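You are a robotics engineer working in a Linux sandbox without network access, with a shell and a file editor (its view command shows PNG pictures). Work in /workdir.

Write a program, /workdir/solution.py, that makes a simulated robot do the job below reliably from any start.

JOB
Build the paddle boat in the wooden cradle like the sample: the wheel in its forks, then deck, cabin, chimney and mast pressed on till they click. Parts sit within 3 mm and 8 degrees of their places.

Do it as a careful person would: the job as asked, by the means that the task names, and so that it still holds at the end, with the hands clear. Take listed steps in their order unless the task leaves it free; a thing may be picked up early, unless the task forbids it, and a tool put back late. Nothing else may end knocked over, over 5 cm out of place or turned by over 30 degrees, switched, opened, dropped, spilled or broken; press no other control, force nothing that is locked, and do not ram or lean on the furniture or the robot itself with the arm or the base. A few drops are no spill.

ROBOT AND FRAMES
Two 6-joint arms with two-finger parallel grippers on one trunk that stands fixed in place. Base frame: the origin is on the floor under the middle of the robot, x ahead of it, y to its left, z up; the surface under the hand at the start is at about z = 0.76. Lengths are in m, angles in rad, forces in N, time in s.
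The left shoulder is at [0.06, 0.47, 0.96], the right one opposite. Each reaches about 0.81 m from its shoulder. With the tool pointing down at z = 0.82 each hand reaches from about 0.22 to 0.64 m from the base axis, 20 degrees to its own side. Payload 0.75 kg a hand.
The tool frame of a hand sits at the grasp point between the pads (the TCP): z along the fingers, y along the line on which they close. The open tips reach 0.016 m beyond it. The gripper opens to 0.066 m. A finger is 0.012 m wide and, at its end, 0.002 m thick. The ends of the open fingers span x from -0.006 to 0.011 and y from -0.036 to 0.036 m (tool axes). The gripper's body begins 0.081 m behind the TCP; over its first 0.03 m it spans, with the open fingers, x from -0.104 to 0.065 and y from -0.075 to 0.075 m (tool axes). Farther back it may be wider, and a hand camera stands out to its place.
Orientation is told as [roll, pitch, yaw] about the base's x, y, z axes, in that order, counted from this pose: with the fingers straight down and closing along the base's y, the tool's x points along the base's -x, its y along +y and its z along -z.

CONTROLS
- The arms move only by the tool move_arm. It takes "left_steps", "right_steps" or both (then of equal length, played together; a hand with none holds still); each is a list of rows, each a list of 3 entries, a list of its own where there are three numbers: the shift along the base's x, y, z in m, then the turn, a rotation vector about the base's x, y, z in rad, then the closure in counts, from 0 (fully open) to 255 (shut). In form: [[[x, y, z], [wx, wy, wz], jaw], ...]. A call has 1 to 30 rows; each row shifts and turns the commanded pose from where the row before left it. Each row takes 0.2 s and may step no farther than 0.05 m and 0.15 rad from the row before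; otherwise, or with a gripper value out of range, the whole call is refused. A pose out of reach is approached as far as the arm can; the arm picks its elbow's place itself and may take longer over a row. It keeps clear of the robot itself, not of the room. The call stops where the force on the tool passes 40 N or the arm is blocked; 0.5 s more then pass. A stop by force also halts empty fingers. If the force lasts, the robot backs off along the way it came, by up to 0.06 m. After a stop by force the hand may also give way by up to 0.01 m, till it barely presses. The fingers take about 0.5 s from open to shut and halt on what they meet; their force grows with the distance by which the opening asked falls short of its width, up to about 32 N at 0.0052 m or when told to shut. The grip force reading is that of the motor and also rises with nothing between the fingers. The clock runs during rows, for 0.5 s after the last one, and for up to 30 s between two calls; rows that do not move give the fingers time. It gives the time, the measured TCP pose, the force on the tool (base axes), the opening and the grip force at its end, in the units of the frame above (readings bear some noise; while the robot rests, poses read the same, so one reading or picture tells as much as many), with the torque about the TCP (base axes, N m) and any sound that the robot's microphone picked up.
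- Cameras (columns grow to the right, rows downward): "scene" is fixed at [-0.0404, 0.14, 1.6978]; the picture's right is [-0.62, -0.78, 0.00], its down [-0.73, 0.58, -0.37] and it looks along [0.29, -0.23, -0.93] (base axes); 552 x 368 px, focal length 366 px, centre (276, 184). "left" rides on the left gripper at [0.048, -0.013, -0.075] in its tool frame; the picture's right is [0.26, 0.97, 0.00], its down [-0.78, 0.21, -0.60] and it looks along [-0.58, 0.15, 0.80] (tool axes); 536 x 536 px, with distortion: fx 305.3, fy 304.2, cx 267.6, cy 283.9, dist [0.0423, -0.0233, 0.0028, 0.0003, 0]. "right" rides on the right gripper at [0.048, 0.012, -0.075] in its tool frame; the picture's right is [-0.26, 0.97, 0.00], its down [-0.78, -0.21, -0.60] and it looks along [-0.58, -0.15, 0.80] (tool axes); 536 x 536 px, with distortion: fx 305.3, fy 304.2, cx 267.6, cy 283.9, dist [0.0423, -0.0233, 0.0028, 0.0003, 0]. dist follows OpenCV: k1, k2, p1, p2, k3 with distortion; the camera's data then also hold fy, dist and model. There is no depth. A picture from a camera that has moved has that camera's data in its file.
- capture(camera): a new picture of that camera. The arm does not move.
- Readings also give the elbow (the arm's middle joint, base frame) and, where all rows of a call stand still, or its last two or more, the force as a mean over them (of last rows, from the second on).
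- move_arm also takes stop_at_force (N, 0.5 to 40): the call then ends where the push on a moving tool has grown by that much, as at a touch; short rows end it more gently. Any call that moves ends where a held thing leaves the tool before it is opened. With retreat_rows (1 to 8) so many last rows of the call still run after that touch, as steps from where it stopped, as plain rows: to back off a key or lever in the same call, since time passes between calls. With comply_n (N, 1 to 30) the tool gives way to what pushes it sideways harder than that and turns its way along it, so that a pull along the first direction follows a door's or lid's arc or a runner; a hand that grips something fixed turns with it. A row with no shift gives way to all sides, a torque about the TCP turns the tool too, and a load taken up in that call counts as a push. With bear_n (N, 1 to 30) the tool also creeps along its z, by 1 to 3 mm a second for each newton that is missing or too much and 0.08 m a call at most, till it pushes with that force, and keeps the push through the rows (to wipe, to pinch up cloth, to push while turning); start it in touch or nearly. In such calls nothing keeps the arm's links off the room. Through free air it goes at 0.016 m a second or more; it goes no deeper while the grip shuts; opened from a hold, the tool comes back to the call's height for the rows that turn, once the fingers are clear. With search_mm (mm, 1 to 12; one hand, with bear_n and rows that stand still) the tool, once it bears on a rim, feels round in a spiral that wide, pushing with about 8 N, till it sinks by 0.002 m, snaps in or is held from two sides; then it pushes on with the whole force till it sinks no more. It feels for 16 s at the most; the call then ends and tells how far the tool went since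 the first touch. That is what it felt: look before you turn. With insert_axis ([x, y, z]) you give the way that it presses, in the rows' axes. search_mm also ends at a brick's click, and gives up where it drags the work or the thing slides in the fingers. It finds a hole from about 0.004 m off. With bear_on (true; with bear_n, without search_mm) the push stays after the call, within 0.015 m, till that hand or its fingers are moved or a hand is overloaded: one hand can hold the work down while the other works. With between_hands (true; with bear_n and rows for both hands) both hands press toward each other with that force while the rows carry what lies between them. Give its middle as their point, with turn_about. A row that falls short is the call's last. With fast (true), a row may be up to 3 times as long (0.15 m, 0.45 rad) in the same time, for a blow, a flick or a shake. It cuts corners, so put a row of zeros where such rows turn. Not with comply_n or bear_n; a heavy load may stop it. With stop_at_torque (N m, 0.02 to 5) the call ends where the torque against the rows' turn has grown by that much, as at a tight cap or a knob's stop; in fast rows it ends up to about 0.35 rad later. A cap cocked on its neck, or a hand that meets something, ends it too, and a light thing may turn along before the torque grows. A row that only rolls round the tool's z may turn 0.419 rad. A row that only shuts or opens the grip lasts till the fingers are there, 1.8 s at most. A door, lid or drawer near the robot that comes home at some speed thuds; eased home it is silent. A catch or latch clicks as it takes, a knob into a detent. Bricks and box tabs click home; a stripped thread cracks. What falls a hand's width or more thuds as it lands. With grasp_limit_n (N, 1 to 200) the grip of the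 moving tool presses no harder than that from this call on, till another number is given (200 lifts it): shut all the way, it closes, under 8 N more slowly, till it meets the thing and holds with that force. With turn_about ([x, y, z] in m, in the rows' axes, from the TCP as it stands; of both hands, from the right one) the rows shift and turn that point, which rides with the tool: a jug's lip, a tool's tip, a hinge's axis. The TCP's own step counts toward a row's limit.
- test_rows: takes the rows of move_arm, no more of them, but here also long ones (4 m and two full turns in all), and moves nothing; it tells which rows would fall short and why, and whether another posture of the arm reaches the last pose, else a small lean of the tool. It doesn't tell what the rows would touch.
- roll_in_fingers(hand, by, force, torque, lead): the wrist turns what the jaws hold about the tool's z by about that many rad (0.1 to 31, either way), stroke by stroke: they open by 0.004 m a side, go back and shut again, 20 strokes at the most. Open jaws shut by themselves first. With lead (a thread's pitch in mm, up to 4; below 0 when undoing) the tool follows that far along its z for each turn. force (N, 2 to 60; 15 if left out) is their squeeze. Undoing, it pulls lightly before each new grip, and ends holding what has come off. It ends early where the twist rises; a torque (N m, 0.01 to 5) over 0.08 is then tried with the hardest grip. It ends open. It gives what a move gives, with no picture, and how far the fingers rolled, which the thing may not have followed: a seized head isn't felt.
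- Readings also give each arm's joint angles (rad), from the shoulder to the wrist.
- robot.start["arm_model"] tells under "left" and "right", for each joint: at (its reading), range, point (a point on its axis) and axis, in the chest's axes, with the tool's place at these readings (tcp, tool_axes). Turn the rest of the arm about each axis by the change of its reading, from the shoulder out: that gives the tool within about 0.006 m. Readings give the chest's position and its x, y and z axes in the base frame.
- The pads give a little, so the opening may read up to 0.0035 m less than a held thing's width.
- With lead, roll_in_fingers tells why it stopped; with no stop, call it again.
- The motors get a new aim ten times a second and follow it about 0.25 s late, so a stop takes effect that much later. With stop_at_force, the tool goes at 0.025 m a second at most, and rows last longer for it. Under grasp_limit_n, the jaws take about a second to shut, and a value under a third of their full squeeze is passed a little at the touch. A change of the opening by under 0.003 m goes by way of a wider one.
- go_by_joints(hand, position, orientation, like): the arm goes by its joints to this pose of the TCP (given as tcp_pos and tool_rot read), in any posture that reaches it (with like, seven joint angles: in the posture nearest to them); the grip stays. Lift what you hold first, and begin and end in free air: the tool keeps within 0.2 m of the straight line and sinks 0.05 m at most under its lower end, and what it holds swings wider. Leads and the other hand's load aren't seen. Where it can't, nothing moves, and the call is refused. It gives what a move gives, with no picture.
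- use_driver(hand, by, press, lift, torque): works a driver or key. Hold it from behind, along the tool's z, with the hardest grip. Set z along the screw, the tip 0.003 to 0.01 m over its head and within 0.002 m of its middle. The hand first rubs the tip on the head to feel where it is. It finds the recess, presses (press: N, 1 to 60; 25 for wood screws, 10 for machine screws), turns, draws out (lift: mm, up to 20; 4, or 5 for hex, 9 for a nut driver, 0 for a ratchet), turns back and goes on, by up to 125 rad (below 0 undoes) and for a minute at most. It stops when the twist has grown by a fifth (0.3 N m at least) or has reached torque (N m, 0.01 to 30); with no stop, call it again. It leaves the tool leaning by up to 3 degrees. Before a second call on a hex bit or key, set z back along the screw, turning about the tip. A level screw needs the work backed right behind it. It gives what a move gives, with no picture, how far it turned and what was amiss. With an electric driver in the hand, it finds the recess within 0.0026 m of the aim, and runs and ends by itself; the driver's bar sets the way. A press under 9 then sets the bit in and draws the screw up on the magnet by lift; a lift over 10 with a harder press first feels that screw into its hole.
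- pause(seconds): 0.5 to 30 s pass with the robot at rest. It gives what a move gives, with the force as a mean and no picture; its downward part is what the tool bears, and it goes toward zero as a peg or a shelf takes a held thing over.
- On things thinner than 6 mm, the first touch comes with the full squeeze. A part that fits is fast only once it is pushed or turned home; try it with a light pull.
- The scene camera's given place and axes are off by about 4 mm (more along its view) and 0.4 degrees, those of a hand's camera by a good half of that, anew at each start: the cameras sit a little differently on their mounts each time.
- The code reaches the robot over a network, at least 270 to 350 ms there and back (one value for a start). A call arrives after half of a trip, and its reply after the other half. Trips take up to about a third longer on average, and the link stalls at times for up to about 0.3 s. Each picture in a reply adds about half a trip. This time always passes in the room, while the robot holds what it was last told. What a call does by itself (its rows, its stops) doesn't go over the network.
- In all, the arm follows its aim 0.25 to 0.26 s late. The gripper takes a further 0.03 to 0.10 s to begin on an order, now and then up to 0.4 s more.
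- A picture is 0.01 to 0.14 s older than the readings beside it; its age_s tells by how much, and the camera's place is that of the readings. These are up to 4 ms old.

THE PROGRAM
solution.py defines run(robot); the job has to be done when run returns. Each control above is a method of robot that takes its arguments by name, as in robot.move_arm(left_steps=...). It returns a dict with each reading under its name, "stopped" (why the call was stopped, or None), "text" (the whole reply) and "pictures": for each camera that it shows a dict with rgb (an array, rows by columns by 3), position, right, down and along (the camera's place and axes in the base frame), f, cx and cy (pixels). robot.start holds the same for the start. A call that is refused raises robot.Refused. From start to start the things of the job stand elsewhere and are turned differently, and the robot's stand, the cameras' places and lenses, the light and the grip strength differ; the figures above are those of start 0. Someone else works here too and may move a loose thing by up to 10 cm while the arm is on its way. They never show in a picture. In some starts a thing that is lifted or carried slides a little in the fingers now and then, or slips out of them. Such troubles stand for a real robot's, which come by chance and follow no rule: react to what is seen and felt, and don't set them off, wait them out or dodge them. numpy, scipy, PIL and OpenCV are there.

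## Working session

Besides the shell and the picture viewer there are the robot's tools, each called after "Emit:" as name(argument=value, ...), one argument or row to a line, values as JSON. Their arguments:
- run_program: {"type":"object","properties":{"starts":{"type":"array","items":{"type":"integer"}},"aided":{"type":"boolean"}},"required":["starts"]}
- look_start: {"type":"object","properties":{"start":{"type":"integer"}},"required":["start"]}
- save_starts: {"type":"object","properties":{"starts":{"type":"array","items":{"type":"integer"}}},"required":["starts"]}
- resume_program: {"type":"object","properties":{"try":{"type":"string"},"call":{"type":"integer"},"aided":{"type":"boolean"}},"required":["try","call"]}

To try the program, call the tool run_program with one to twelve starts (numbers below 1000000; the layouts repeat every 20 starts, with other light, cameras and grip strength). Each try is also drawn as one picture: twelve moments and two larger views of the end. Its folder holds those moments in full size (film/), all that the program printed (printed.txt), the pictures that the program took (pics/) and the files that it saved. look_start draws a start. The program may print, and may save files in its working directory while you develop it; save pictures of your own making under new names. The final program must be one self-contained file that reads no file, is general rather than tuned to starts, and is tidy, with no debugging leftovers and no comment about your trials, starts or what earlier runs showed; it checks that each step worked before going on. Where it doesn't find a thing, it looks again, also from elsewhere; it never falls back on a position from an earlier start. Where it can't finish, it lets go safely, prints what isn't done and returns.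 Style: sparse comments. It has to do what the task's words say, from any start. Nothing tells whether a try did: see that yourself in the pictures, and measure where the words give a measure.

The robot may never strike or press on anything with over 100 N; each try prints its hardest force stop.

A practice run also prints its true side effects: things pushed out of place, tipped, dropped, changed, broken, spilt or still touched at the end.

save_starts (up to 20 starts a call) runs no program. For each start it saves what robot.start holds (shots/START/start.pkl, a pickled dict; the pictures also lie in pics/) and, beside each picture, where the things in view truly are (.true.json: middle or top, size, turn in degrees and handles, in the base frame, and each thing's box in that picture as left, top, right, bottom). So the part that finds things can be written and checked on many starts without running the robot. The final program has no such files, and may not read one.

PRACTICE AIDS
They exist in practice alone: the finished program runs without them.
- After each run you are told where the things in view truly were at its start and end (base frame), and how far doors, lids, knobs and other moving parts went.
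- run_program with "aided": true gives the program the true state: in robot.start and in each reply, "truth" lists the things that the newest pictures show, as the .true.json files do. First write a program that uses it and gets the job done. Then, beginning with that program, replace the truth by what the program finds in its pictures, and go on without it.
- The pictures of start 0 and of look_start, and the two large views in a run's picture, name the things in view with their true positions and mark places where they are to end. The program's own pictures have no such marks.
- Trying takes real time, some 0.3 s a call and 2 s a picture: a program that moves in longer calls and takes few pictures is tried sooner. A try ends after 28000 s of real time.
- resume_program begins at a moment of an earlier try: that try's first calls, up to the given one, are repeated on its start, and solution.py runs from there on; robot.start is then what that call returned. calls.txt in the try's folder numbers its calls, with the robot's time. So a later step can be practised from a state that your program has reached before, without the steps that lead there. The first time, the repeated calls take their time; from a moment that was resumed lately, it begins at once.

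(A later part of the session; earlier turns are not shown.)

```bash
cd /workdir; cat src/d_arm.py
```

```text
# ---------------------------------------------------------------- the arms

JOINTS = [0, 1, 3, 4, 5, 6]
DOWNWARD = np.diag([-1.0, 1.0, -1.0])
TIPS = shift(3.2, 0, 16.3)
# A joint comes to rest short of its command by its play, and gives way to the arm's weight.
PLAY = np.array([0.0027, 0.0185, 0.0075, 0.0023, 0.0032, 0.003])
SAG = np.array([0.0, 0.0225, 0.009, 0.14, 0.035, 0.0])
STIFFNESS = np.array([500.0, 500, 500, 100, 100, 100])
RUN_UP = np.array([0.008, 0.025, 0.015, 0.01, 0.01, 0.012])
LIFT = np.array([0.0, -1.0, 0.0, 0.0, 1.0, 0.0])


class Trouble(Exception):
    """A step did not work; the job goes on from what is then seen."""


class Link:
    """The robot, with its latest readings."""

    def __init__(self, robot):
        self.robot, self.reading = robot, robot.start
        self.latched = 0

    def call(self, control, **arguments):
        try:
            self.reading = getattr(self.robot, control)(**arguments)
        except self.robot.Refused as why:
            raise Trouble(f"the robot refused a move: {why}")
        heard = str(self.reading.get("heard"))
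        self.latched += heard.count("snap") + heard.count("click") - heard.count("pop")
        dbg(self.reading.get("heard") and "  heard " + heard, self.reading["stopped"])
        return self.reading

    def picture(self, camera):
        return self.robot.capture(camera=camera)["pictures"][camera]


def jaw_counts(width):
    return int(np.clip(round(255 * (1 - width / 66)), 0, 255))


def attitude(yaw, lean=0.0):
    """The hand's turn: pointing down, leant away from its camera, then turned about the vertical."""
    return rot_z(yaw) @ rot_y(-lean) @ DOWNWARD


class Arm:
    def __init__(self, link, side):
        self.link, self.side = link, side
        start = link.robot.start
        model = start["arm_model"][side]
        chest = pose(np.array(start["chest axes"]).T, 1000 * np.array(start["chest position"]))
        self.at = np.array(model["at"])[JOINTS]
        self.limits = np.array(model["range"])[JOINTS] + [0.12, -0.12]
        self.limits[2, 0], self.limits[4, 0] = 0.3, 0.3
        self.points = apply(chest, 1000 * np.array(model["point"])[JOINTS])
        self.axes = unit(np.array(model["axis"])[JOINTS] @ chest[:3, :3].T)
        u, _, vt = np.linalg.svd(np.array(model["tool_axes"]).T)
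        self.tcp = chest @ pose(u @ vt, 1000 * np.array(model["tcp"]))
        self.shoulder = self.points[1]
        self.wrist = apply(inv(self.tcp), self.points[4])
        self.offsets, self.tool = np.zeros(6), TIPS
        self.sign = np.sign(self.shoulder[1])
        self.camera = inv(self.tcp_read()) @ View(start["pictures"][side]).pose
        self.mount, self.known = inv(TIPS) @ self.camera, None
        self.aim, self.jaw = self.q, 0
        self.held, self.grip = None, None

    def tcp_read(self):
        turn, place = (self.link.reading[self.side + key] for key in ("_tool_rot", "_tcp_pos"))
        return pose(Rotation.from_euler("xyz", turn).as_matrix() @ DOWNWARD, 1000 * np.array(place))

    def angles_at(self, T):
        """The joint angles as a reading of the TCP tells them, which is finer than their own reading."""
        q = np.array(self.link.reading[self.side + "_joint angles"])[JOINTS]
        for _ in range(2):
            here, axes, points = self.chain(q)
            q = q + np.linalg.solve(np.c_[np.cross(axes, here[:3, 3] - points), axes].T, gap(T, here))
        return q

    @property
    def q(self):
        if self.known is None or self.known[0] is not self.link.reading:
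            self.known = self.link.reading, self.angles_at(self.tcp_read())
        return self.known[1].copy()

    @property
    def width(self):
        return 1000 * self.link.reading[self.side + "_gripper_width"]

    def chain(self, q):
        """The TCP's pose and the joints' axes and places at these angles."""
        R, p = np.eye(3), np.zeros(3)
        axes, points = np.zeros((6, 3)), np.zeros((6, 3))
        for k in range(6):
            axes[k], points[k] = R @ self.axes[k], R @ self.points[k] + p
            R = R @ rot(self.axes[k] * (q[k] - self.at[k]))
            p = points[k] - R @ self.points[k]
        return pose(R, p) @ self.tcp, axes, points

    def hand(self, q=None):
        """Where the fingertips truly are at these readings."""
        return self.chain((self.q if q is None else q) + self.offsets)[0] @ self.tool

    def jacobian(self, q, point):
        _, axes, points = self.chain(q + self.offsets)
        return np.c_[np.cross(axes, point - points), axes].T

    def solve(self, H):
        """The readings at which the hand is at H, with the elbow up, or None."""
        T = H @ inv(self.tool)
        a, d = self.axes, np.zeros(6)
        upper, fore = self.points[2] - self.shoulder, self.points[4] - self.points[2]
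        goal = apply(T, self.wrist) - self.shoulder
        bend = (goal @ goal - upper @ upper - fore @ fore) / (2 * norm(upper) * norm(fore))
        if abs(bend) > 1:
            return None
        d[0] = turn_about(a[0], upper + fore, goal)
        d[2] = np.arccos(bend) - turn_about(a[2], upper, fore)
        R1, R3 = rot(a[0] * d[0]), rot(a[2] * d[2])
        d[1] = turn_about(a[1], upper + R3 @ fore, R1.T @ goal)
        M = (R1 @ rot(a[1] * d[1]) @ R3).T @ T[:3, :3] @ self.tcp[:3, :3].T
        d[4] = np.arccos(np.clip(a[3] @ M @ a[5], -1, 1)) - turn_about(a[4], a[3], a[5])
        R5 = rot(a[4] * d[4])
        d[3] = turn_about(a[3], R5 @ a[5], M @ a[5])
        d[5] = turn_about(a[5], a[4], (rot(a[3] * d[3]) @ R5).T @ M @ a[4])
        q = wrap(self.at + d - self.offsets)
        return q if self.allows(q) else None

    def allows(self, q, margin=0.0):
        return bool(((q > self.limits[:, 0] + margin) & (q < self.limits[:, 1] - margin)).all())

    def strain(self, q):
        """How awkward a posture is."""
        return float((max(0, 0.9 - q[2]) / 0.45) ** 2 + (max(0, 0.7 - q[4]) / 0.35) ** 2
                     + (max(0, q[4] - 1.9) / 0.2) ** 2 + (q[3] / 2.2) ** 2 + (q[5] / 2.7) ** 6)

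    def sag(self, q):
        T, axes, points = self.chain(q)
        masses = ((points[2], 2, 0.9), (points[4], 4, 0.9), (apply(T, (0, 0, -110)), 6, 1.0))
        return SAG * [sum(m * cross(p - points[k], UP) @ axes[k] for p, last, m in masses if k < last) / 1000
                      for k in range(6)]

    def send(self, aims, **options):
        """Plays commanded joint angles, a row or more for each."""
        rows, last = [], self.chain(self.aim)[0]
        for a, b in zip([self.aim] + aims, aims):
            step = gap(self.chain(b)[0], last)
            n = int(max(norm(step[:3]) / 46, norm(step[3:]) / 0.138)) + 1
            for k in range(1, n + 1):
                T = self.chain(a + (b - a) * k / n)[0]
                step, last = gap(T, last), T
                rows.append([(step[:3] / 1000).tolist(), step[3:].tolist(), self.jaw])
        for k in range(0, len(rows), 30):
            reply = self.link.call("move_arm", **{self.side + "_steps": rows[k:k + 30]}, **options)
            if reply["stopped"]:
                self.aim = self.q
                raise Trouble("the arm was stopped: " + reply["stopped"])
        self.aim = aims[-1]

    def follow(self, path, trust=1.0):
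        """Moves through these readings, leading each joint by its play. Learns from where the joints end."""
        last, aims, way = self.q, [], np.zeros(6)
        for q in path:
            way = np.clip(way + (q - last) / 0.0006, -1, 1)
            aims.append(q + self.sag(q) + PLAY * way)
            last = q
        self.send(aims + aims[-1:])
        lead = self.aim - self.q - self.sag(self.q)
        likely = np.where(np.abs(way) == 1, PLAY * way, np.clip(lead, -PLAY, PLAY))
        self.aim = self.aim + trust * (likely - lead)

    def eased(self, a, b, speed):
        """Readings from a to b along which the hand starts and ends gently; speed in mm a row."""
        steps = [gap(self.hand(a + (b - a) * (k + 1) / 4), self.hand(a + (b - a) * k / 4)) for k in range(4)]
        n = int(1.25 * 4 * max(max(norm(s[:3]) / speed, norm(s[3:]) / 0.135) for s in steps)) + 1
        t = np.arange(1, n + 1) / n
        return [a + (b - a) * s for s in 0.5 * t + 0.5 * (3 * t * t - 2 * t ** 3)]

    def line(self, H, speed=12.0, trust=1.0):
        """Moves the hand straight to H."""
        here = self.hand()
        step = gap(H, here)
        n = int(max(norm(step[:3]) / speed, norm(step[3:]) / 0.1)) + 1
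        self.follow([self.reach(nudged(here, step * k / n)) for k in range(1, n + 1)], trust)

    def back_off(self, by, speed=10.0):
        """Draws the hand back along its fingers, or as nearly so as the arm can."""
        here = self.hand()
        inward = unit(self.shoulder - here[:3, 3]) * (1, 1, 0)
        ways = [unit(way + k * inward) for k in (0, 0.3, 1) for way in (-here[:3, 2], UP)]
        ends = [shift(*(by * way)) @ here for way in ways]
        self.line(next((H for H in ends if self.solve(H) is not None), ends[0]), speed)

    def creep(self, goal, joints):
        """Brings some joints to the goal with a run-up, since they stick over short steps."""
        q = self.q
        moving = np.isin(np.arange(6), joints)
        goal = np.where(moving, goal, q)
        way = np.where((goal >= q) | np.isin(np.arange(6), (1, 2)), 1, -1)
        start = goal - way * np.maximum(RUN_UP, way * (goal - q)) * moving
        self.follow([start] * 2 * bool(norm(start - q) > 1e-9) + [start + (goal - start) * s for s in (0.4, 0.75, 1)], 0.6)

    def trim(self, H, point, firm, joints):
        """The readings that bring the hand nearest to H by these joints alone, and the miss that is left."""
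        q, P = self.q, shift(*point)
        for _ in range(2):
            here = self.hand(q) @ P
            J, r = self.jacobian(q, here[:3, 3])[:, joints], gap(H @ P, here)
            d = np.linalg.solve(J.T @ firm @ J, J.T @ firm @ r)
            q[joints] += d
        r = r - J @ d
        return q, float(np.sqrt(r @ firm @ r))

    def poise(self, H, point, firm, above):
        """Brings the hand to rest above H, so that the shoulder alone lowers it to there, as finely as firm says."""
        for attempt in range(9):
            if self.trim(H, point, firm, [1])[1] < 1 + 0.1 * attempt:
                return
            q, left = self.trim(H, point, firm, [1, 3, 4, 5])
            if left < 0.75 + 0.05 * attempt:
                self.creep(q, [k for k in (3, 4, 5) if abs(q[k] - self.q[k]) > 0.0008])
            else:
                q = self.reach(H)
                q[1] += above / self.jacobian(q, H[:3, 3])[2, 1]
                self.creep(q, range(6))

    def reach(self, H):
        q = self.solve(H)
        if q is None:
            raise Trouble("the place is out of reach")
        return q

    def push(self, point, force):
        """The aims that make a point of the hand, as it stands, bear down with this force."""
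        q = self.q
        torque = -force * self.jacobian(q, apply(self.hand(), point))[2] / 1000
        return q + self.sag(q) + torque / STIFFNESS + PLAY * np.clip(torque / STIFFNESS / PLAY, -1, 1)

    def set_jaw(self, width, relax=False):
        self.jaw, q = jaw_counts(width), self.q
        self.send([q + self.sag(q) if relax else self.aim] * 5)

    def view(self, picture=None):
        view = View(picture or self.link.picture(self.side))
        view.arm, view.q, view.opening = self, self.angles_at(view.pose @ inv(self.camera)), self.width
        return self.place_view(view)

    def place_view(self, view):
        view.pose = self.hand(view.q) @ self.mount
        view.blind = grown(view.paint(finger_solids(view.opening), self.hand(view.q)), 3)
        return view

    def fit_mount(self, views):
        """Finds the camera's place on the hand from the outline of the fingers."""
        mount, firm = self.mount, firmness(2.5, 0.15)
        for reaches in ((25, 18, 12), (8, 5, 3, 2)):
            info, pull = np.zeros((6, 6)), np.zeros(6)
            for view in views:
                bare = copy.copy(view)
                bare.pose, bare.blind = mount, np.zeros_like(view.blind)
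                camera = pose(None, mount[:3, 3])
                fingers = joined([(Shape(finger_solids(view.opening)), inv(camera))], 1.5)
                fit = Fit([bare], fingers, camera, firm, reaches)
                if fit.share > 0.4:
                    info += fit.info
                    pull += fit.info @ gap(fit.pose, camera)
            d = np.linalg.solve(info + firm, pull)
            mount = nudged(mount, -d)
        self.mount = mount
```

```bash
cd /workdir; cat src/e_world.py
```

```text
# ---------------------------------------------------------------- what is where

WORK_AREA = np.array([[170.0, -470], [700, 600]])
OFFSETS = np.diag((np.array([2.0, 1.0, 1.0, 3.5, 2.0, 3.0]) * DEG) ** -2)
SLIPS = [(0, 0, 0), (0, 5, 0), (0, 0, 9), (0, 0, -9), (5, 0, 0), (-5, 0, 0), (0, 0, 20), (0, 0, -20), (0, 10, 0)]
CELL = 4.0
BERTH = Shape([box(-92, 92, -40, 40, 0, 60, WOOD)], step=8)
CAMERA_NOISE = np.linalg.inv(firmness(0.25, 0.08))


class Stay:
    """A spell in which a thing keeps still, with what the hands' cameras saw of it."""

    def __init__(self, T, firm):
        self.pose, self.anchor, self.firm, self.sights = T, T, firm, []


class World:
    def __init__(self, link, arms):
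        self.link, self.arms = link, arms
        self.parts = make_parts()
        self.hull, self.wheel, self.deck, self.cabin, self.chimney, self.mast = self.parts
        self.cradle = Thing("cradle", cradle_shape(), [WOOD], spins=2)
        self.rack = Thing("rack", rack_shape(), [WOOD], spins=2)
        self.sample = Thing("sample", sample_shape(self.parts), [p.colours[0] for p in self.parts])
        self.things = [self.sample, self.cradle, self.rack] + self.parts
        self.boat, self.stays = None, []
        self.feet, self.table = np.zeros((0, 2)), None

    def placed(self, but=()):
        return [t for t in self.things if t.pose is not None and t not in but]

    def home(self, part):
        return (self.boat or self.cradle).pose @ part.home

    # -------- calibration

    def begin_stay(self, thing, T):
        """Notes that the thing now keeps still at about T; if it lies flat, its height and tilt are known."""
        firm = firmness(30, 20)
        for R, level in itertools.product(thing.rests, (TABLE, TABLE + PLATE)):
            flat = thing.resting(turn_onto(T[:3, :3] @ R[2], UP) @ T[:3, :3], *thing.middle(T)[:2], level)
            off = gap(flat, T)
            if np.abs(R[2]).max() > 0.9999 and abs(off[2]) < 2 and norm(off[3:]) < 3 * DEG:
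                T, firm = flat, firmness((30, 30, 0.6), (0.3, 0.3, 20))
                break
        thing.pose, thing.stay = T, Stay(T, firm)
        self.stays.append(thing.stay)

    def note(self, thing, view, fit):
        axes = both_ways(view.pose)
        seen = inv(view.pose) @ fit.pose
        spread = np.linalg.inv(0.4 * axes.T @ fit.info @ axes + firmness(50, 30))
        noise = lever(seen[:3, 3]) @ CAMERA_NOISE @ lever(seen[:3, 3]).T
        if thing.round:
            spread[3:, 3:] += np.outer(seen[:3, 2], seen[:3, 2])
        thing.stay.sights.append((view.arm, view.q, seen, np.linalg.inv(spread + noise)))

    def adjust(self, rounds=3):
        """Finds the joints' offsets and the things' poses that agree best with all that was seen."""
        stays = [s for s in self.stays if s.sights]
        for turn in range(rounds):
            n = 24 + 6 * len(stays)
            H, g = np.zeros((n, n)), np.zeros(n)

            def add(index, J, weight, r):
                H[np.ix_(index, index)] += J.T @ weight @ J
                g[index] += J.T @ weight @ r

            for k, arm in enumerate(self.arms):
                J = arm.jacobian(arm.at, arm.tcp[:3, 3])[:3] / 10
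                add(12 * k + np.arange(6), np.eye(6), OFFSETS + J.T @ J, arm.offsets)
                add(12 * k + np.arange(6, 12), np.eye(6), firmness(0.7, 0.15), gap(inv(TIPS) @ arm.tool, np.eye(4)))
            for k, stay in enumerate(stays):
                own = 24 + 6 * k + np.arange(6)
                add(own, np.eye(6), stay.firm, gap(stay.pose, stay.anchor))
                for arm, q, seen, weight in stay.sights:
                    hand = arm.hand(q)
                    T, axes = hand @ arm.mount @ seen, both_ways(hand @ arm.mount)
                    r, weight = gap(T, stay.pose), axes @ weight @ axes.T
                    J = np.c_[arm.jacobian(q, T[:3, 3]), lever(T[:3, 3] - hand[:3, 3]) @ both_ways(hand), -np.eye(6)]
                    doubt = 1 + (r @ weight @ r / 25 if turn >= rounds - 3 else 0)
                    add(np.r_[12 * self.arms.index(arm) + np.arange(12), own], J, weight / doubt, r)
            d = -np.linalg.solve(H, g)
            for k, arm in enumerate(self.arms):
                arm.offsets = arm.offsets + d[12 * k:12 * k + 6]
                arm.tool = arm.tool @ nudged(np.eye(4), d[12 * k + 6:12 * k + 12])
            for k, stay in enumerate(stays):
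                stay.pose = nudged(stay.pose, d[24 + 6 * k:30 + 6 * k])
        for thing in self.things + [self.boat]:
            if thing and thing.stay:
                thing.pose = thing.stay.pose
        self.move_with_boat()

    def calibrate(self, arm, views):
        """Finds the cradle in each view, however far the arm is from its readings, and then the arm's offsets."""
        cradle, pairs = self.cradle, []
        for view in views:
            starts = [cradle.pose] + [T for _, T in self.candidates(view, cradle, cradle.middle(), 80)[:1]]
            starts = [T @ S for T in starts for S in cradle.twins]
            fits = [Fit([view], cradle.shape, T, firmness(20, 4), (30, 22, 15, 10, 7, 5, 3, 2)) for T in starts]
            ends = [[f for f in fits if (f.pose[:3, 0] @ cradle.pose[:3, 0] > 0) == same] for same in (True, False)]
            pairs.append([max(end, key=lambda f: f.share + f.inner) for end in ends])
        pairs = [(view, pair) for view, pair in zip(views, pairs) if max(f.share for f in pair) > 0.5]
        if len(pairs) < 3:
            return False
        k = 0
        if cradle.stay is None:
            k = int(sum(b.share + b.inner - a.share - a.inner for _, (a, b) in pairs) > 0)
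            self.begin_stay(cradle, cradle.pose @ cradle.twins[k])
        before = list(cradle.stay.sights)
        for view, pair in pairs:
            self.note(cradle, view, pair[k])
        self.adjust(6)
        cradle.stay.sights = before
        good = [self.refit(cradle, arm.place_view(view), adjust=False) is not None for view in views]
        self.adjust()
        return sum(good) >= 3

    # -------- seeing

    def in_front(self, thing):
        """The shapes that may hide a thing, with their poses."""
        own = [p for p in self.parts if thing is self.boat and p.in_place and p is not self.wheel]
        others = [(t.shape, t.pose) for t in self.placed(own + [thing]) if t.stay or t.in_place or t is self.sample]
        return others + [(a.held.shape, a.hand() @ a.grip) for a in self.arms if a.held not in (None, thing)]

    def hidden(self, view, thing):
        """The pixels that tell nothing about a thing: fingers, arms, and other things of its colours."""
        own = sum(view.likeness(c) for c in thing.colours) > 0.5
        dark = (view.likeness(BLACK) > 0.5) & (view.blind == 0)
        if BLACK in thing.colours:
            r = 13 * view.pixels_per_mm(view.on_level([view.centre], TABLE + 38)[0])
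            dark = grown(grown(~dark, r) == 0, r + 2) > 0
        out = (view.blind > 0) | dark
        for other in self.placed([thing]):
            labels = view.paint(other.shape.solids, other.pose)
            margin = (4 if other.stay else 8) * view.pixels_per_mm(other.middle())
            out |= grown(np.isin(labels, np.add(thing.colours, 1)), min(margin, 25)) > 0
            if other is self.sample or other.in_place:
                out |= (labels > 0) & ~own
        return out

    def candidates(self, view, thing, near=None, within=60.0):
        """Scored poses for the thing in one view, best first."""
        hidden, out = self.hidden(view, thing), []
        for spot, seed in blobs(view, thing, hidden, TABLE + 10):
            for level, under in self.levels(thing):
                point = view.on_level([view.pixels(spot)], level + 10)[0]
                if not ((point[:2] > WORK_AREA[0]) & (point[:2] < WORK_AREA[1])).all():
                    continue
                if under and (np.abs(apply(inv(under.pose), point) - under.shape.middle)
                              > under.shape.high - under.shape.middle + 14)[:2].any():
                    continue
                if near is None or norm(point[:2] - near[:2]) < within:
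                    out += guesses(view, thing, point, seed, hidden, level, 2 if near is None else None)
        return sorted(out, key=lambda t: -t[0])

    def levels(self, thing):
        """The heights on which a thing may lie, each with what it would lie on."""
        out = [(TABLE, None)]
        if thing in self.parts and self.cradle.pose is not None:
            out.append((TABLE + PLATE, self.cradle))
            if self.boat:
                out.append((TABLE + PLATE + (DECK_TOP if self.deck.in_place else RIM), self.boat))
        return out

    def likely_poses(self, thing, views):
        """Rough poses for the thing, the one that most views agree on first."""
        least = 0.25 if thing in self.parts else 0.4
        groups = [[(s, T, thing.middle(T)) for s, T in self.candidates(view, thing) if s > least] for view in views]

        def support(candidate):
            return candidate[0] + sum(max([s for s, _, p in group if norm(p - candidate[2]) < 22], default=0)
                                      for group in groups)

        out = []
        for _, T, p in sorted(sum(groups, []), key=support, reverse=True):
            if all(norm(p - thing.middle(S)) > 45 for S in out):
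                out.append(T)
        return out

    def locate_roughly(self, thing, views):
        thing.pose, thing.stay = next(iter(self.likely_poses(thing, views)), None), None

    def scene(self):
        """A picture from the fixed camera, which is placed by the cradle once that is known."""
        for arm in self.arms:
            self.park(arm)
        return self.place_scene(View(self.link.picture("scene")))

    def place_scene(self, view):
        cradle = self.cradle
        if cradle.stay:
            for _, T in self.candidates(view, cradle, cradle.middle(), 70)[:1]:
                start = shift(*(cradle.middle(T) - cradle.middle())) @ cradle.pose
                fit = Fit([view], cradle.shape, start, firmness((8, 8, 2), (0.1, 0.1, 0.5)), (4, 3, 2))
                if fit.share > 0.5:
                    view.pose = cradle.pose @ inv(fit.pose) @ view.pose
        return view

    def agreement(self, view, thing, T):
        """How well the thing at T covers its colour in the view, and the share of it that is in sight."""
        if apply(inv(view.pose), thing.middle(T))[2] < 30 or not view.within(view.pixels(thing.middle(T)), -60):
            return 0.0, 0.0
        return Patch(view, thing, thing.middle(T), self.hidden(view, thing)).overlap(T)

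    def identify(self, thing, views, within=60.0):
        """Finds how the thing lies from close views of where it is thought to be."""
        near = thing.middle()
        starts = [T for view in views for _, T in self.candidates(view, thing, near, within)[:7]]
        others, best, tried = self.in_front(thing), None, []
        for T in starts:
            if any(self.alike(thing, T, S, 3, 10) for S in tried):
                continue
            tried.append(T)
            fit = Fit(views, thing.shape, T, firmness(5, 12 if thing is self.mast else 5), (10, 7, 5, 3, 2), others)
            cover = [self.agreement(view, thing, fit.pose) for view in views]
            overlap = sum(a * b for a, b in cover) / max(sum(b for _, b in cover), 0.3)
            score = fit.share + overlap + 0.3 * fit.inner
            dbg2("    guess", np.round(thing.middle(fit.pose)), np.round(fit.pose[2, :3], 2), fit.share, fit.count, fit.inner, np.round(cover, 2).tolist())
            if fit.count > 20 and fit.share > 0.5 and overlap > 0.5 and (best is None or score > best[0]):
                best = score, fit.pose
        if best is None:
            return False
        self.begin_stay(thing, best[1])
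        for view in views:
            self.refit(thing, view, adjust=False)
        self.adjust()
        return bool(thing.stay.sights)

    @staticmethod
    def alike(thing, A, B, mm, degrees):
        if thing.round:
            ends = angle_between(A[:3, 2], B[:3, 2])
            turn = min(ends, np.pi - ends) if thing.name == "wheel" else ends
        else:
            turn = min(norm(gap(A @ S, B)[3:]) for S in thing.twins)
        return norm(thing.middle(A) - thing.middle(B)) < mm and turn < degrees * DEG

    def refit(self, thing, view, adjust=True, reaches=(6, 4, 3, 2)):
        """Measures a still thing anew. Gives its pose as it is for the hand just now, or None if it is not there."""
        fit = Fit([view], thing.shape, thing.pose, firmness(3, 3), reaches, self.in_front(thing))
        if fit.count < 14 or fit.share < 0.55:
            return None
        self.note(thing, view, fit)
        if not adjust:
            return fit.pose
        back = inv(view.pose)
        self.adjust(2)
        view.arm.place_view(view)
        info = 0.4 * fit.info
        off = gap(view.pose @ back @ fit.pose, thing.pose)
        return nudged(thing.pose, np.linalg.solve(info + firmness(0.4, 0.3), info @ off))

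    def grow_boat(self, T):
        """Makes one thing of the parts that are fitted; it is at about T."""
        firm = [p for p in self.parts if p.in_place and p is not self.wheel]
        self.boat = Thing("boat", joined([(p.shape, p.home) for p in firm]), [p.colours[0] for p in firm])
        self.boat.pose, self.boat.stay = T, Stay(T, firmness((0.8, 0.8, 0.3), (0.4, 0.3, 0.6)))
        self.stays.append(self.boat.stay)
        self.move_with_boat()

    def move_with_boat(self):
        for part in self.parts:
            if part.in_place:
                part.pose, part.stay = self.boat.pose @ part.home, None

    def measure_grip(self, arm, view):
        """Finds how the part sits in the fingers. Tells whether it is there."""
        part, hand = arm.held, arm.hand(view.q)
        axes, others = both_ways(hand), self.in_front(part)
        fits = []
        for x, z, degrees in SLIPS:
            T = hand @ shift(x, 0, z) @ pose(rot_y(degrees * DEG)) @ arm.grip
            about_tips = axes.T @ lever(hand[:3, 3] - T[:3, 3])
            firm = about_tips.T @ firmness((3, 1, 3), (2.5, 5, 2.5)) @ about_tips
            fits.append(Fit([view], part.shape, T, firm, (16, 11, 7, 5, 3, 2), others))
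            if fits[-1].share > 0.8:
                break
        fit = max(fits, key=lambda f: f.share)
        if fit.share < 0.55 or fit.count < 14:
            return False
        arm.grip = inv(hand) @ fit.pose
        return True

    # -------- room

    def room(self, shape, T, but=()):
        """The gap between a shape at T and the things on the table."""
        return min([distance(shape, T, t.shape, t.pose) for t in self.placed(but)], default=30.0)

    def on_cradle(self, part):
        """Whether a loose part lies where the boat is to be built."""
        if part.pose is None or part.in_place:
            return False
        return distance(part.shape, part.pose, BERTH, self.cradle.pose) < 1

    def note_table(self, views):
        """Maps the bare table: what is pale in the views and lies among the things that stand on it."""
        size = ((WORK_AREA[1] - WORK_AREA[0]) / CELL).astype(int)
        cells = np.stack(np.meshgrid(*map(np.arange, size), indexing="ij"), -1)
        ground = np.dstack([WORK_AREA[0] + CELL * cells, np.full(size, TABLE)])
        pale, seen = np.zeros(size), np.zeros(size)
        for view in views:
            uv = view.pixels(ground)
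            free = view.within(uv) & (sample(view.blind, uv) == 0)
            hsv = sample(view.hsv, uv)
            pale += free & (hsv[..., 1] < 0.22) & (hsv[..., 2] > 0.4)
            seen += free
        feet = np.concatenate([apply(t.pose, t.shape.corners) for t in self.placed()])
        self.feet = np.r_[self.feet, feet[:, 1::-1]]
        among, known = np.zeros(size, np.uint8), np.zeros(size, np.uint8)
        cv2.fillConvexPoly(among, cv2.convexHull(((self.feet - WORK_AREA[0, ::-1]) / CELL).astype(np.int32)), 1)
        for thing in self.placed():
            corners = (apply(thing.pose, thing.shape.corners)[:, :2] - WORK_AREA[0]) / CELL
            cv2.fillConvexPoly(known, cv2.convexHull(corners[:, ::-1].astype(np.int32)), 1)
        bare = cv2.medianBlur(((pale > 0.4 * seen) | (grown(known, 12 / CELL) > 0)).astype(np.uint8), 5)
        self.table = cv2.distanceTransform(bare & grown(among, 10 / CELL), cv2.DIST_L2, 3) * CELL

    def is_bare(self, part, T):
        cells = ((apply(T, part.shape.corners)[:, :2] - WORK_AREA[0]) / CELL).astype(int)
        cells = np.clip(cells, 0, np.subtract(self.table.shape, 1))
        return self.table[cells[:, 0], cells[:, 1]].min() > 8 and self.room(part.shape, T, [part]) > 12

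    def bare_spots(self, part):
        """Places for the part's middle on the bare table, each with the room there is round it."""
        out, least = [], min(part.shape.high - part.shape.low) / 2 + 14
        others = self.placed([part])
        for x, y in itertools.product(*(np.arange(*WORK_AREA[:, k], 25.0) for k in (0, 1))):
            spare = self.table[tuple((((x, y) - WORK_AREA[0]) / CELL).astype(int))]
            for t in others if spare > least else ():
                local = apply(inv(t.pose), (x, y, TABLE + 8))
                spare = min(spare, norm(local - np.clip(local, t.shape.low, t.shape.high)))
            if spare > least:
                out.append((x, y, spare - least))
        return out

    def gaps(self, arm, H, opening, but=()):
        """The gaps from the hand at H, with what it holds, to the things and the other hand, and to the table."""
        shapes = [(hand_shape(round(opening)), H)] + ([(arm.held.shape, H @ arm.grip)] if arm.held else [])
        other = self.other(arm)
        theirs = [(hand_shape(round(other.width)), other.hand())]
        theirs += [(other.held.shape, other.hand() @ other.grip)] if other.held else []
        least = min(min([self.room(s, T, but)] + [distance(s, T, *o) for o in theirs]) for s, T in shapes)
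        return least, min(apply(T, s.corners)[:, 2].min() for s, T in shapes) - TABLE

    def other(self, arm):
        return self.arms[1 - self.arms.index(arm)]

    def route(self, arm, goal, opening):
        """Readings through which the arm gets to the goal with room to spare, as low as it can."""
        def spare(q):
            things, table = self.gaps(arm, arm.hand(q), opening)
            return min(things, table - 18)

        start = arm.q
        ends = [(arm.hand(q)[:3, 3], spare(q) - 1.5) for q in (start, goal)]

        def clear(a, b):
            step = gap(arm.hand(a), arm.hand(b))
            n = int(norm(step[:3]) / 18 + norm(step[3:]) / 0.15) + 2
            for k in sorted(range(1, n + 1), key=lambda k: abs(k - n / 2)):
                q = a + (b - a) * k / n
                tip = arm.hand(q)[:3, 3]
                if spare(q) < min([17] + [least + 0.25 * norm(tip - p) for p, least in ends]):
                    return False
            return True

        lifts = (0, 0.06, 0.12, 0.2, 0.3, 0.42)
        ups = [[q + k * LIFT for k in lifts if k == 0 or arm.allows(q + k * LIFT)] for q in (start, goal)]
        for a, b in sorted(itertools.product(*ups), key=lambda ab: -ab[0][1] - ab[1][1]):
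            legs = [(start, a), (a, b), (b, goal)]
            if clear(a, b) and all(clear(*leg) for leg in legs[::2] if norm(leg[0] - leg[1]) > 1e-6):
                return [leg for leg in legs if norm(leg[0] - leg[1]) > 1e-6]
        return None

    def travel(self, arm, H, opening=None):
        goal = arm.solve(H)
        legs = None if goal is None else self.route(arm, goal, max(arm.width, opening or 0))
        if legs is None:
            raise Trouble("there is no free way for the hand")
        if opening is not None:
            arm.jaw = jaw_counts(opening)
        arm.follow([q for a, b in legs for q in arm.eased(a, b, 30 if arm.held else 40)] or [goal])

    def park(self, arm):
        H = pose(attitude(-0.5 * arm.sign), (300, 400 * arm.sign, TABLE + 230))
        if norm(arm.hand()[:3, 3] - H[:3, 3]) > 40:
            self.travel(arm, H, None if arm.held else 66)

    def viewpoint(self, arm, point, reach, before=(), but=(), spread=False):
        """A pose from which the hand's camera sees the point well, unlike the poses before."""
        ray = arm.mount[:3, :3] @ unit([0, -0.46, 1])
        facing = np.arctan2(*(point - arm.shoulder)[1::-1])
        found = []
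        for turn, lean, far in itertools.product(range(-120, 121, 30), range(-30, 31, 15), (1, 1.25)):
            R = attitude(facing + turn * DEG, lean * DEG)
            H = pose(R, point - R @ (arm.mount[:3, 3] + ray * reach * far))
            q = arm.solve(H)
            if q is None or apply(H, (0, 0, -216))[2] < TABLE + 165:
                continue
            cost = 0.5 * arm.strain(q) + 0.15 * norm(q - arm.q) + 2 * (far - 1) + 0.3 * (1 + (R @ ray)[2]) / 0.2
            for B in before:
                cost += 3 * max(0, 1 - angle_between(R @ ray, B[:3, :3] @ ray) / (42 * DEG))
                cost += spread * 2 * max(0, 1 - norm(gap(H, B)[3:]) / (75 * DEG))
            found.append((cost, H))
        for _, H in sorted(found, key=lambda t: t[0]):
            eye = (H @ arm.mount)[:3, 3]
            blocked = any(t.shape.first_hit(apply(inv(t.pose), eye), apply(inv(t.pose), [point]), -8)[0][0] < 0.9
                          for t in self.placed(but) if t is self.sample or t.in_place)
            things, table = self.gaps(arm, H, 66)
            if not blocked and things > 22 and table > 45:
                return H
        return None

    def views_of(self, arm, point, reach, count, but=(), spread=False, before=()):
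        self.park(self.other(arm))
        poses, views = list(before), []
        for _ in range(count):
            H = self.viewpoint(arm, point, reach, poses, but, spread)
            if H is not None:
                self.travel(arm, H, 66)
                poses.append(H)
                views.append(arm.view())
        return views

    def nearest_arm(self, point):
        return min(self.arms, key=lambda a: norm(point - a.shoulder) + 1000 * (a.held is not None))
```

```bash
cd /workdir; cat src/f_plan.py
```

```text
# ---------------------------------------------------------------- which hand holds a part how

BACK = 55.0
SPARE = np.array([0.06, 0.06, 0.22, 0.1, 0.07, 0.12])
MOST_TILT = 43 * DEG
HANDOVER_COST, RELAY_COST = 4.0, 4.5


class Way:
    """An arm's grip on a part that is at T, to take it from there or to leave it there."""

    def __init__(self, arm, grip, T, twin, cost, final=False):
        self.arm, self.grip, self.pose, self.twin = arm, grip, T, twin
        self.cost, self.final = cost, final
        self.hand = T @ twin @ grip.pose
        self.opening = None


class Plan:
    """A pick and an end; between them a meeting of the hands, if the end is the other arm's."""

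    def __init__(self, cost, pick, end, meeting=None):
        self.cost, self.pick, self.end, self.meeting = cost, pick, end, meeting


class Planner:
    def __init__(self, world, part):
        self.world, self.part = world, part
        self.meetings = {}
        self.fittings = self.ways(world.home(part), [g for g in part.grips if g.fits], True)

    @staticmethod
    def effort(arm, H, spare=SPARE):
        """The strain of having the hand at H and backing away from there; None if it is out of reach."""
        angles = [arm.solve(T) for T in (H, H @ shift(z=-BACK), shift(z=40) @ H)]
        if any(q is None or not arm.allows(q, spare) for q in angles):
            return None
        return (arm.strain(angles[0]) + arm.strain(angles[1])) / 2

    def ways(self, T, grips, final=False, holder=None):
        out = []
        for twin, grip in itertools.product(self.part.twins, grips):
            H = T @ twin @ grip.pose
            tilt = np.arccos(np.clip(-H[2, 2], -1, 1))
            if tilt > MOST_TILT or abs(H[2, 1]) > 0.3:
                continue
            for arm in [holder] if holder else self.world.arms:
                effort = self.effort(arm, H, 0.03 if holder else SPARE)
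                if effort is not None:
                    cost = grip.cost + effort + (tilt / DEG / (22 if final else 30)) ** 2 + (H[2, 1] / 0.12) ** 2
                    out.append(Way(arm, grip, T, twin, cost, final))
        return sorted(out, key=lambda way: way.cost)

    def has_room(self, way):
        """Chooses the opening for a way and adds the cost of a tight spot."""
        if way.opening is None:
            way.opening, best = 0, 99.0
            grip = way.grip
            narrow = min(round(grip.width + 11), 66)
            for opening, cost in ((narrow, 0),) if way.final else ((round(grip.opening), 0), (narrow, 0.5)):
                hand = hand_shape(opening)
                but = [self.part] + [t for t in self.world.parts if way.final and self.world.on_cradle(t)]
                if apply(way.hand, hand.corners)[:, 2].min() < TABLE or self.world.room(hand, way.hand, but) <= 0:
                    continue
                room = min(self.world.room(hand, shift(z=4) @ way.hand @ shift(z=-d), but) for d in (0, 12, 30, BACK))
                cost += 3 * max(0, 1 - room / 6) ** 2
                if room > 0.8 and cost < best:
                    way.opening, best = opening, cost
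            way.cost += best
        return way.opening > 0

    def meeting(self, giver, taker):
        """Where and how two hands can both hold the part: the cost, its pose and the twin for the taker."""
        key = (giver.arm, giver.grip, taker.grip)
        if key not in self.meetings:
            twins = self.part.twins[::max(len(self.part.twins) // 8, 1)]
            found = (self.meeting_place(giver, taker, twin) for twin in twins)
            self.meetings[key] = min((m for m in found if m), key=lambda m: m[0], default=None)
        return self.meetings[key]

    def meeting_place(self, giver, taker, twin):
        A, B = giver.grip.pose, twin @ taker.grip.pose
        first, second = hand_shape(round(giver.grip.width + 14)), hand_shape(round(taker.grip.opening))
        apart = min(distance(first, A, second, B @ shift(z=-d)) for d in (0, 15, 35))
        if angle_between(A[:3, 2], B[:3, 2]) < 75 * DEG or apart < 5:
            return None
        across = unit(A[:3, 2] - B[:3, 2]) * -giver.arm.sign
        up = -unit(A[:3, 2] + B[:3, 2] + 0.01 * A[:3, 0])
        up = unit(up - across * (up @ across))
        level, middle, found = np.array([cross(across, up), across, up]), (A[:3, 3] + B[:3, 3]) / 2, []
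        for yaw, roll, pitch in itertools.product((0, -30, 30), (0, -20, 20), range(-150, 181, 30)):
            R = rot_z(yaw * DEG) @ rot_x(roll * DEG) @ rot_y(pitch * DEG) @ level
            if max(R[2] @ A[:3, 2], R[2] @ B[:3, 2]) > 0.1:
                continue
            for x, height in itertools.product((0, 70), (95, 130, 170)):
                T = pose(R, (self.world.cradle.pose[0, 3] + x, 0, TABLE + height) - R @ middle)
                efforts = [self.effort(giver.arm, T @ A), self.effort(taker.arm, T @ B)]
                if None not in efforts:
                    found.append((sum(efforts) + height / 100 + 2 * max(0, 1 - apart / 12), T))
        for cost, T in sorted(found, key=lambda t: t[0]):
            shapes = [(first, T @ A), (second, T @ B), (second, T @ B @ shift(z=-BACK)), (self.part.shape, T)]
            if all(self.world.room(s, S, [self.part]) > 25 and apply(S, s.corners)[:, 2].min() > TABLE + 55
                   for s, S in shapes):
                return cost, T, twin
        return None

    def best(self, picks, ends, limit=40.0, handover=True):
        """The cheapest plan from one of the picks to one of the ends."""
        best = None
        for pick in picks:
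            for end in ends:
                if end.arm is pick.arm and end.grip is pick.grip and pick.cost + end.cost < limit:
                    if self.has_room(pick) and self.has_room(end) and pick.cost + end.cost < limit:
                        best = Plan(pick.cost + end.cost, pick, end)
                        limit = best.cost
        if handover and picks and ends and picks[0].cost + ends[0].cost + HANDOVER_COST < limit:
            givers, takers = self.shortlist(picks), self.shortlist(ends)
            pairs = [(a.cost + b.cost + HANDOVER_COST, a, b) for a in givers for b in takers if a.arm is not b.arm]
            for cost, pick, end in sorted(pairs, key=lambda t: t[0])[:60]:
                meeting = self.meeting(pick, end) if cost + 2 < limit else None
                if meeting and cost + meeting[0] < limit:
                    best = Plan(cost + meeting[0], pick, end, meeting[1:])
                    limit = best.cost
        return best

    def shortlist(self, ways):
        """For each arm, the best few ways with different grips that have room."""
        out = {}
        for way in ways:
            key = (way.arm, way.grip)
            if key not in out and sum(arm is way.arm for arm, _ in out) < 8 and self.has_room(way):
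                out[key] = way
        return list(out.values())

    def spots(self, avoid):
        """Poses in which the part can be laid on the bare table, the handiest first."""
        world, part, out = self.world, self.part, []
        rests = part.rests[:2 if part is world.mast else 1]
        for x, y, spare in world.bare_spots(part):
            turns = (0,) if part.round and part is not world.wheel else range(0, 360, 30)
            for R, degrees in itertools.product(rests, turns):
                T = part.resting(rot_z(degrees * DEG) @ R, x, y, TABLE)
                if avoid is None or not world.alike(part, T, avoid, 30, 25):
                    reach = max(norm(np.array([x, y]) - arm.shoulder[:2]) for arm in world.arms)
                    out.append((reach / 60 + 3 * max(0, 1 - spare / 40), T))
        out = [t for t in sorted(out, key=lambda t: t[0]) if world.is_bare(part, t[1])]
        return [T for _, T in out[:60]]

    def relay(self, picks, limit, avoid):
        """The cheapest plan that lays the part down where it can then be taken and fitted."""
        best, found = None, []
        grips = list({way.grip for way in self.shortlist(picks)})
        for T in self.spots(avoid):
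            onward = self.best(self.ways(T, self.part.grips), self.fittings, limit - RELAY_COST)
            if onward:
                found.append((onward.cost + RELAY_COST, T))
                plan = self.best(picks, self.ways(T, grips), limit - found[-1][0], handover=False)
                if plan:
                    best, limit = plan, plan.cost + found[-1][0]
        for cost, T in sorted(found, key=lambda t: t[0])[:0 if best else 4]:
            plan = self.best(picks, self.ways(T, self.part.grips), limit - cost)
            if plan:
                best, limit = plan, plan.cost + cost
        return best

    def way_as_held(self, arm, poses, final=False):
        """The best way to leave the held part at one of these poses as it sits in the fingers, or None."""
        S = inv(arm.grip)
        grip = Grip(S[:3, 3], S[:3, 1], S[:3, 2], arm.width, min(arm.width + 14, 66), False)
        ways = sorted((way for T in poses for way in self.ways(T, [grip], final, arm)), key=lambda way: way.cost)
        return min(itertools.islice(filter(self.has_room, ways), 12), key=lambda way: way.cost, default=None)

    def way_down(self, arm):
        """How to leave the held part on the table, lying if it can."""
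        part, spots = self.part, self.spots(None)
        hanging = turn_onto(arm.hand()[:3, 2], -UP) @ (arm.hand() @ arm.grip)[:3, :3]
        way = (self.way_as_held(arm, spots)
               or self.way_as_held(arm, [part.resting(hanging, *part.middle(T)[:2], TABLE) for T in spots]))
        if way is None:
            raise Trouble(f"there is no room to put the {part.name} down")
        return way

    def plan(self, aside=False):
        """How to fit the part, or to bring it nearer to that; with aside, how to lay it out of the way."""
        picks = self.ways(self.part.pose, self.part.grips)
        plan = None if aside else self.best(picks, self.fittings)
        if plan is None or plan.cost > RELAY_COST + 2 + 6 * (plan.meeting is not None):
            plan = self.relay(picks, plan.cost if plan else 40.0, self.part.pose) or plan
        if plan is None:
            raise Trouble(f"neither hand can get at the {self.part.name}")
        return plan
```

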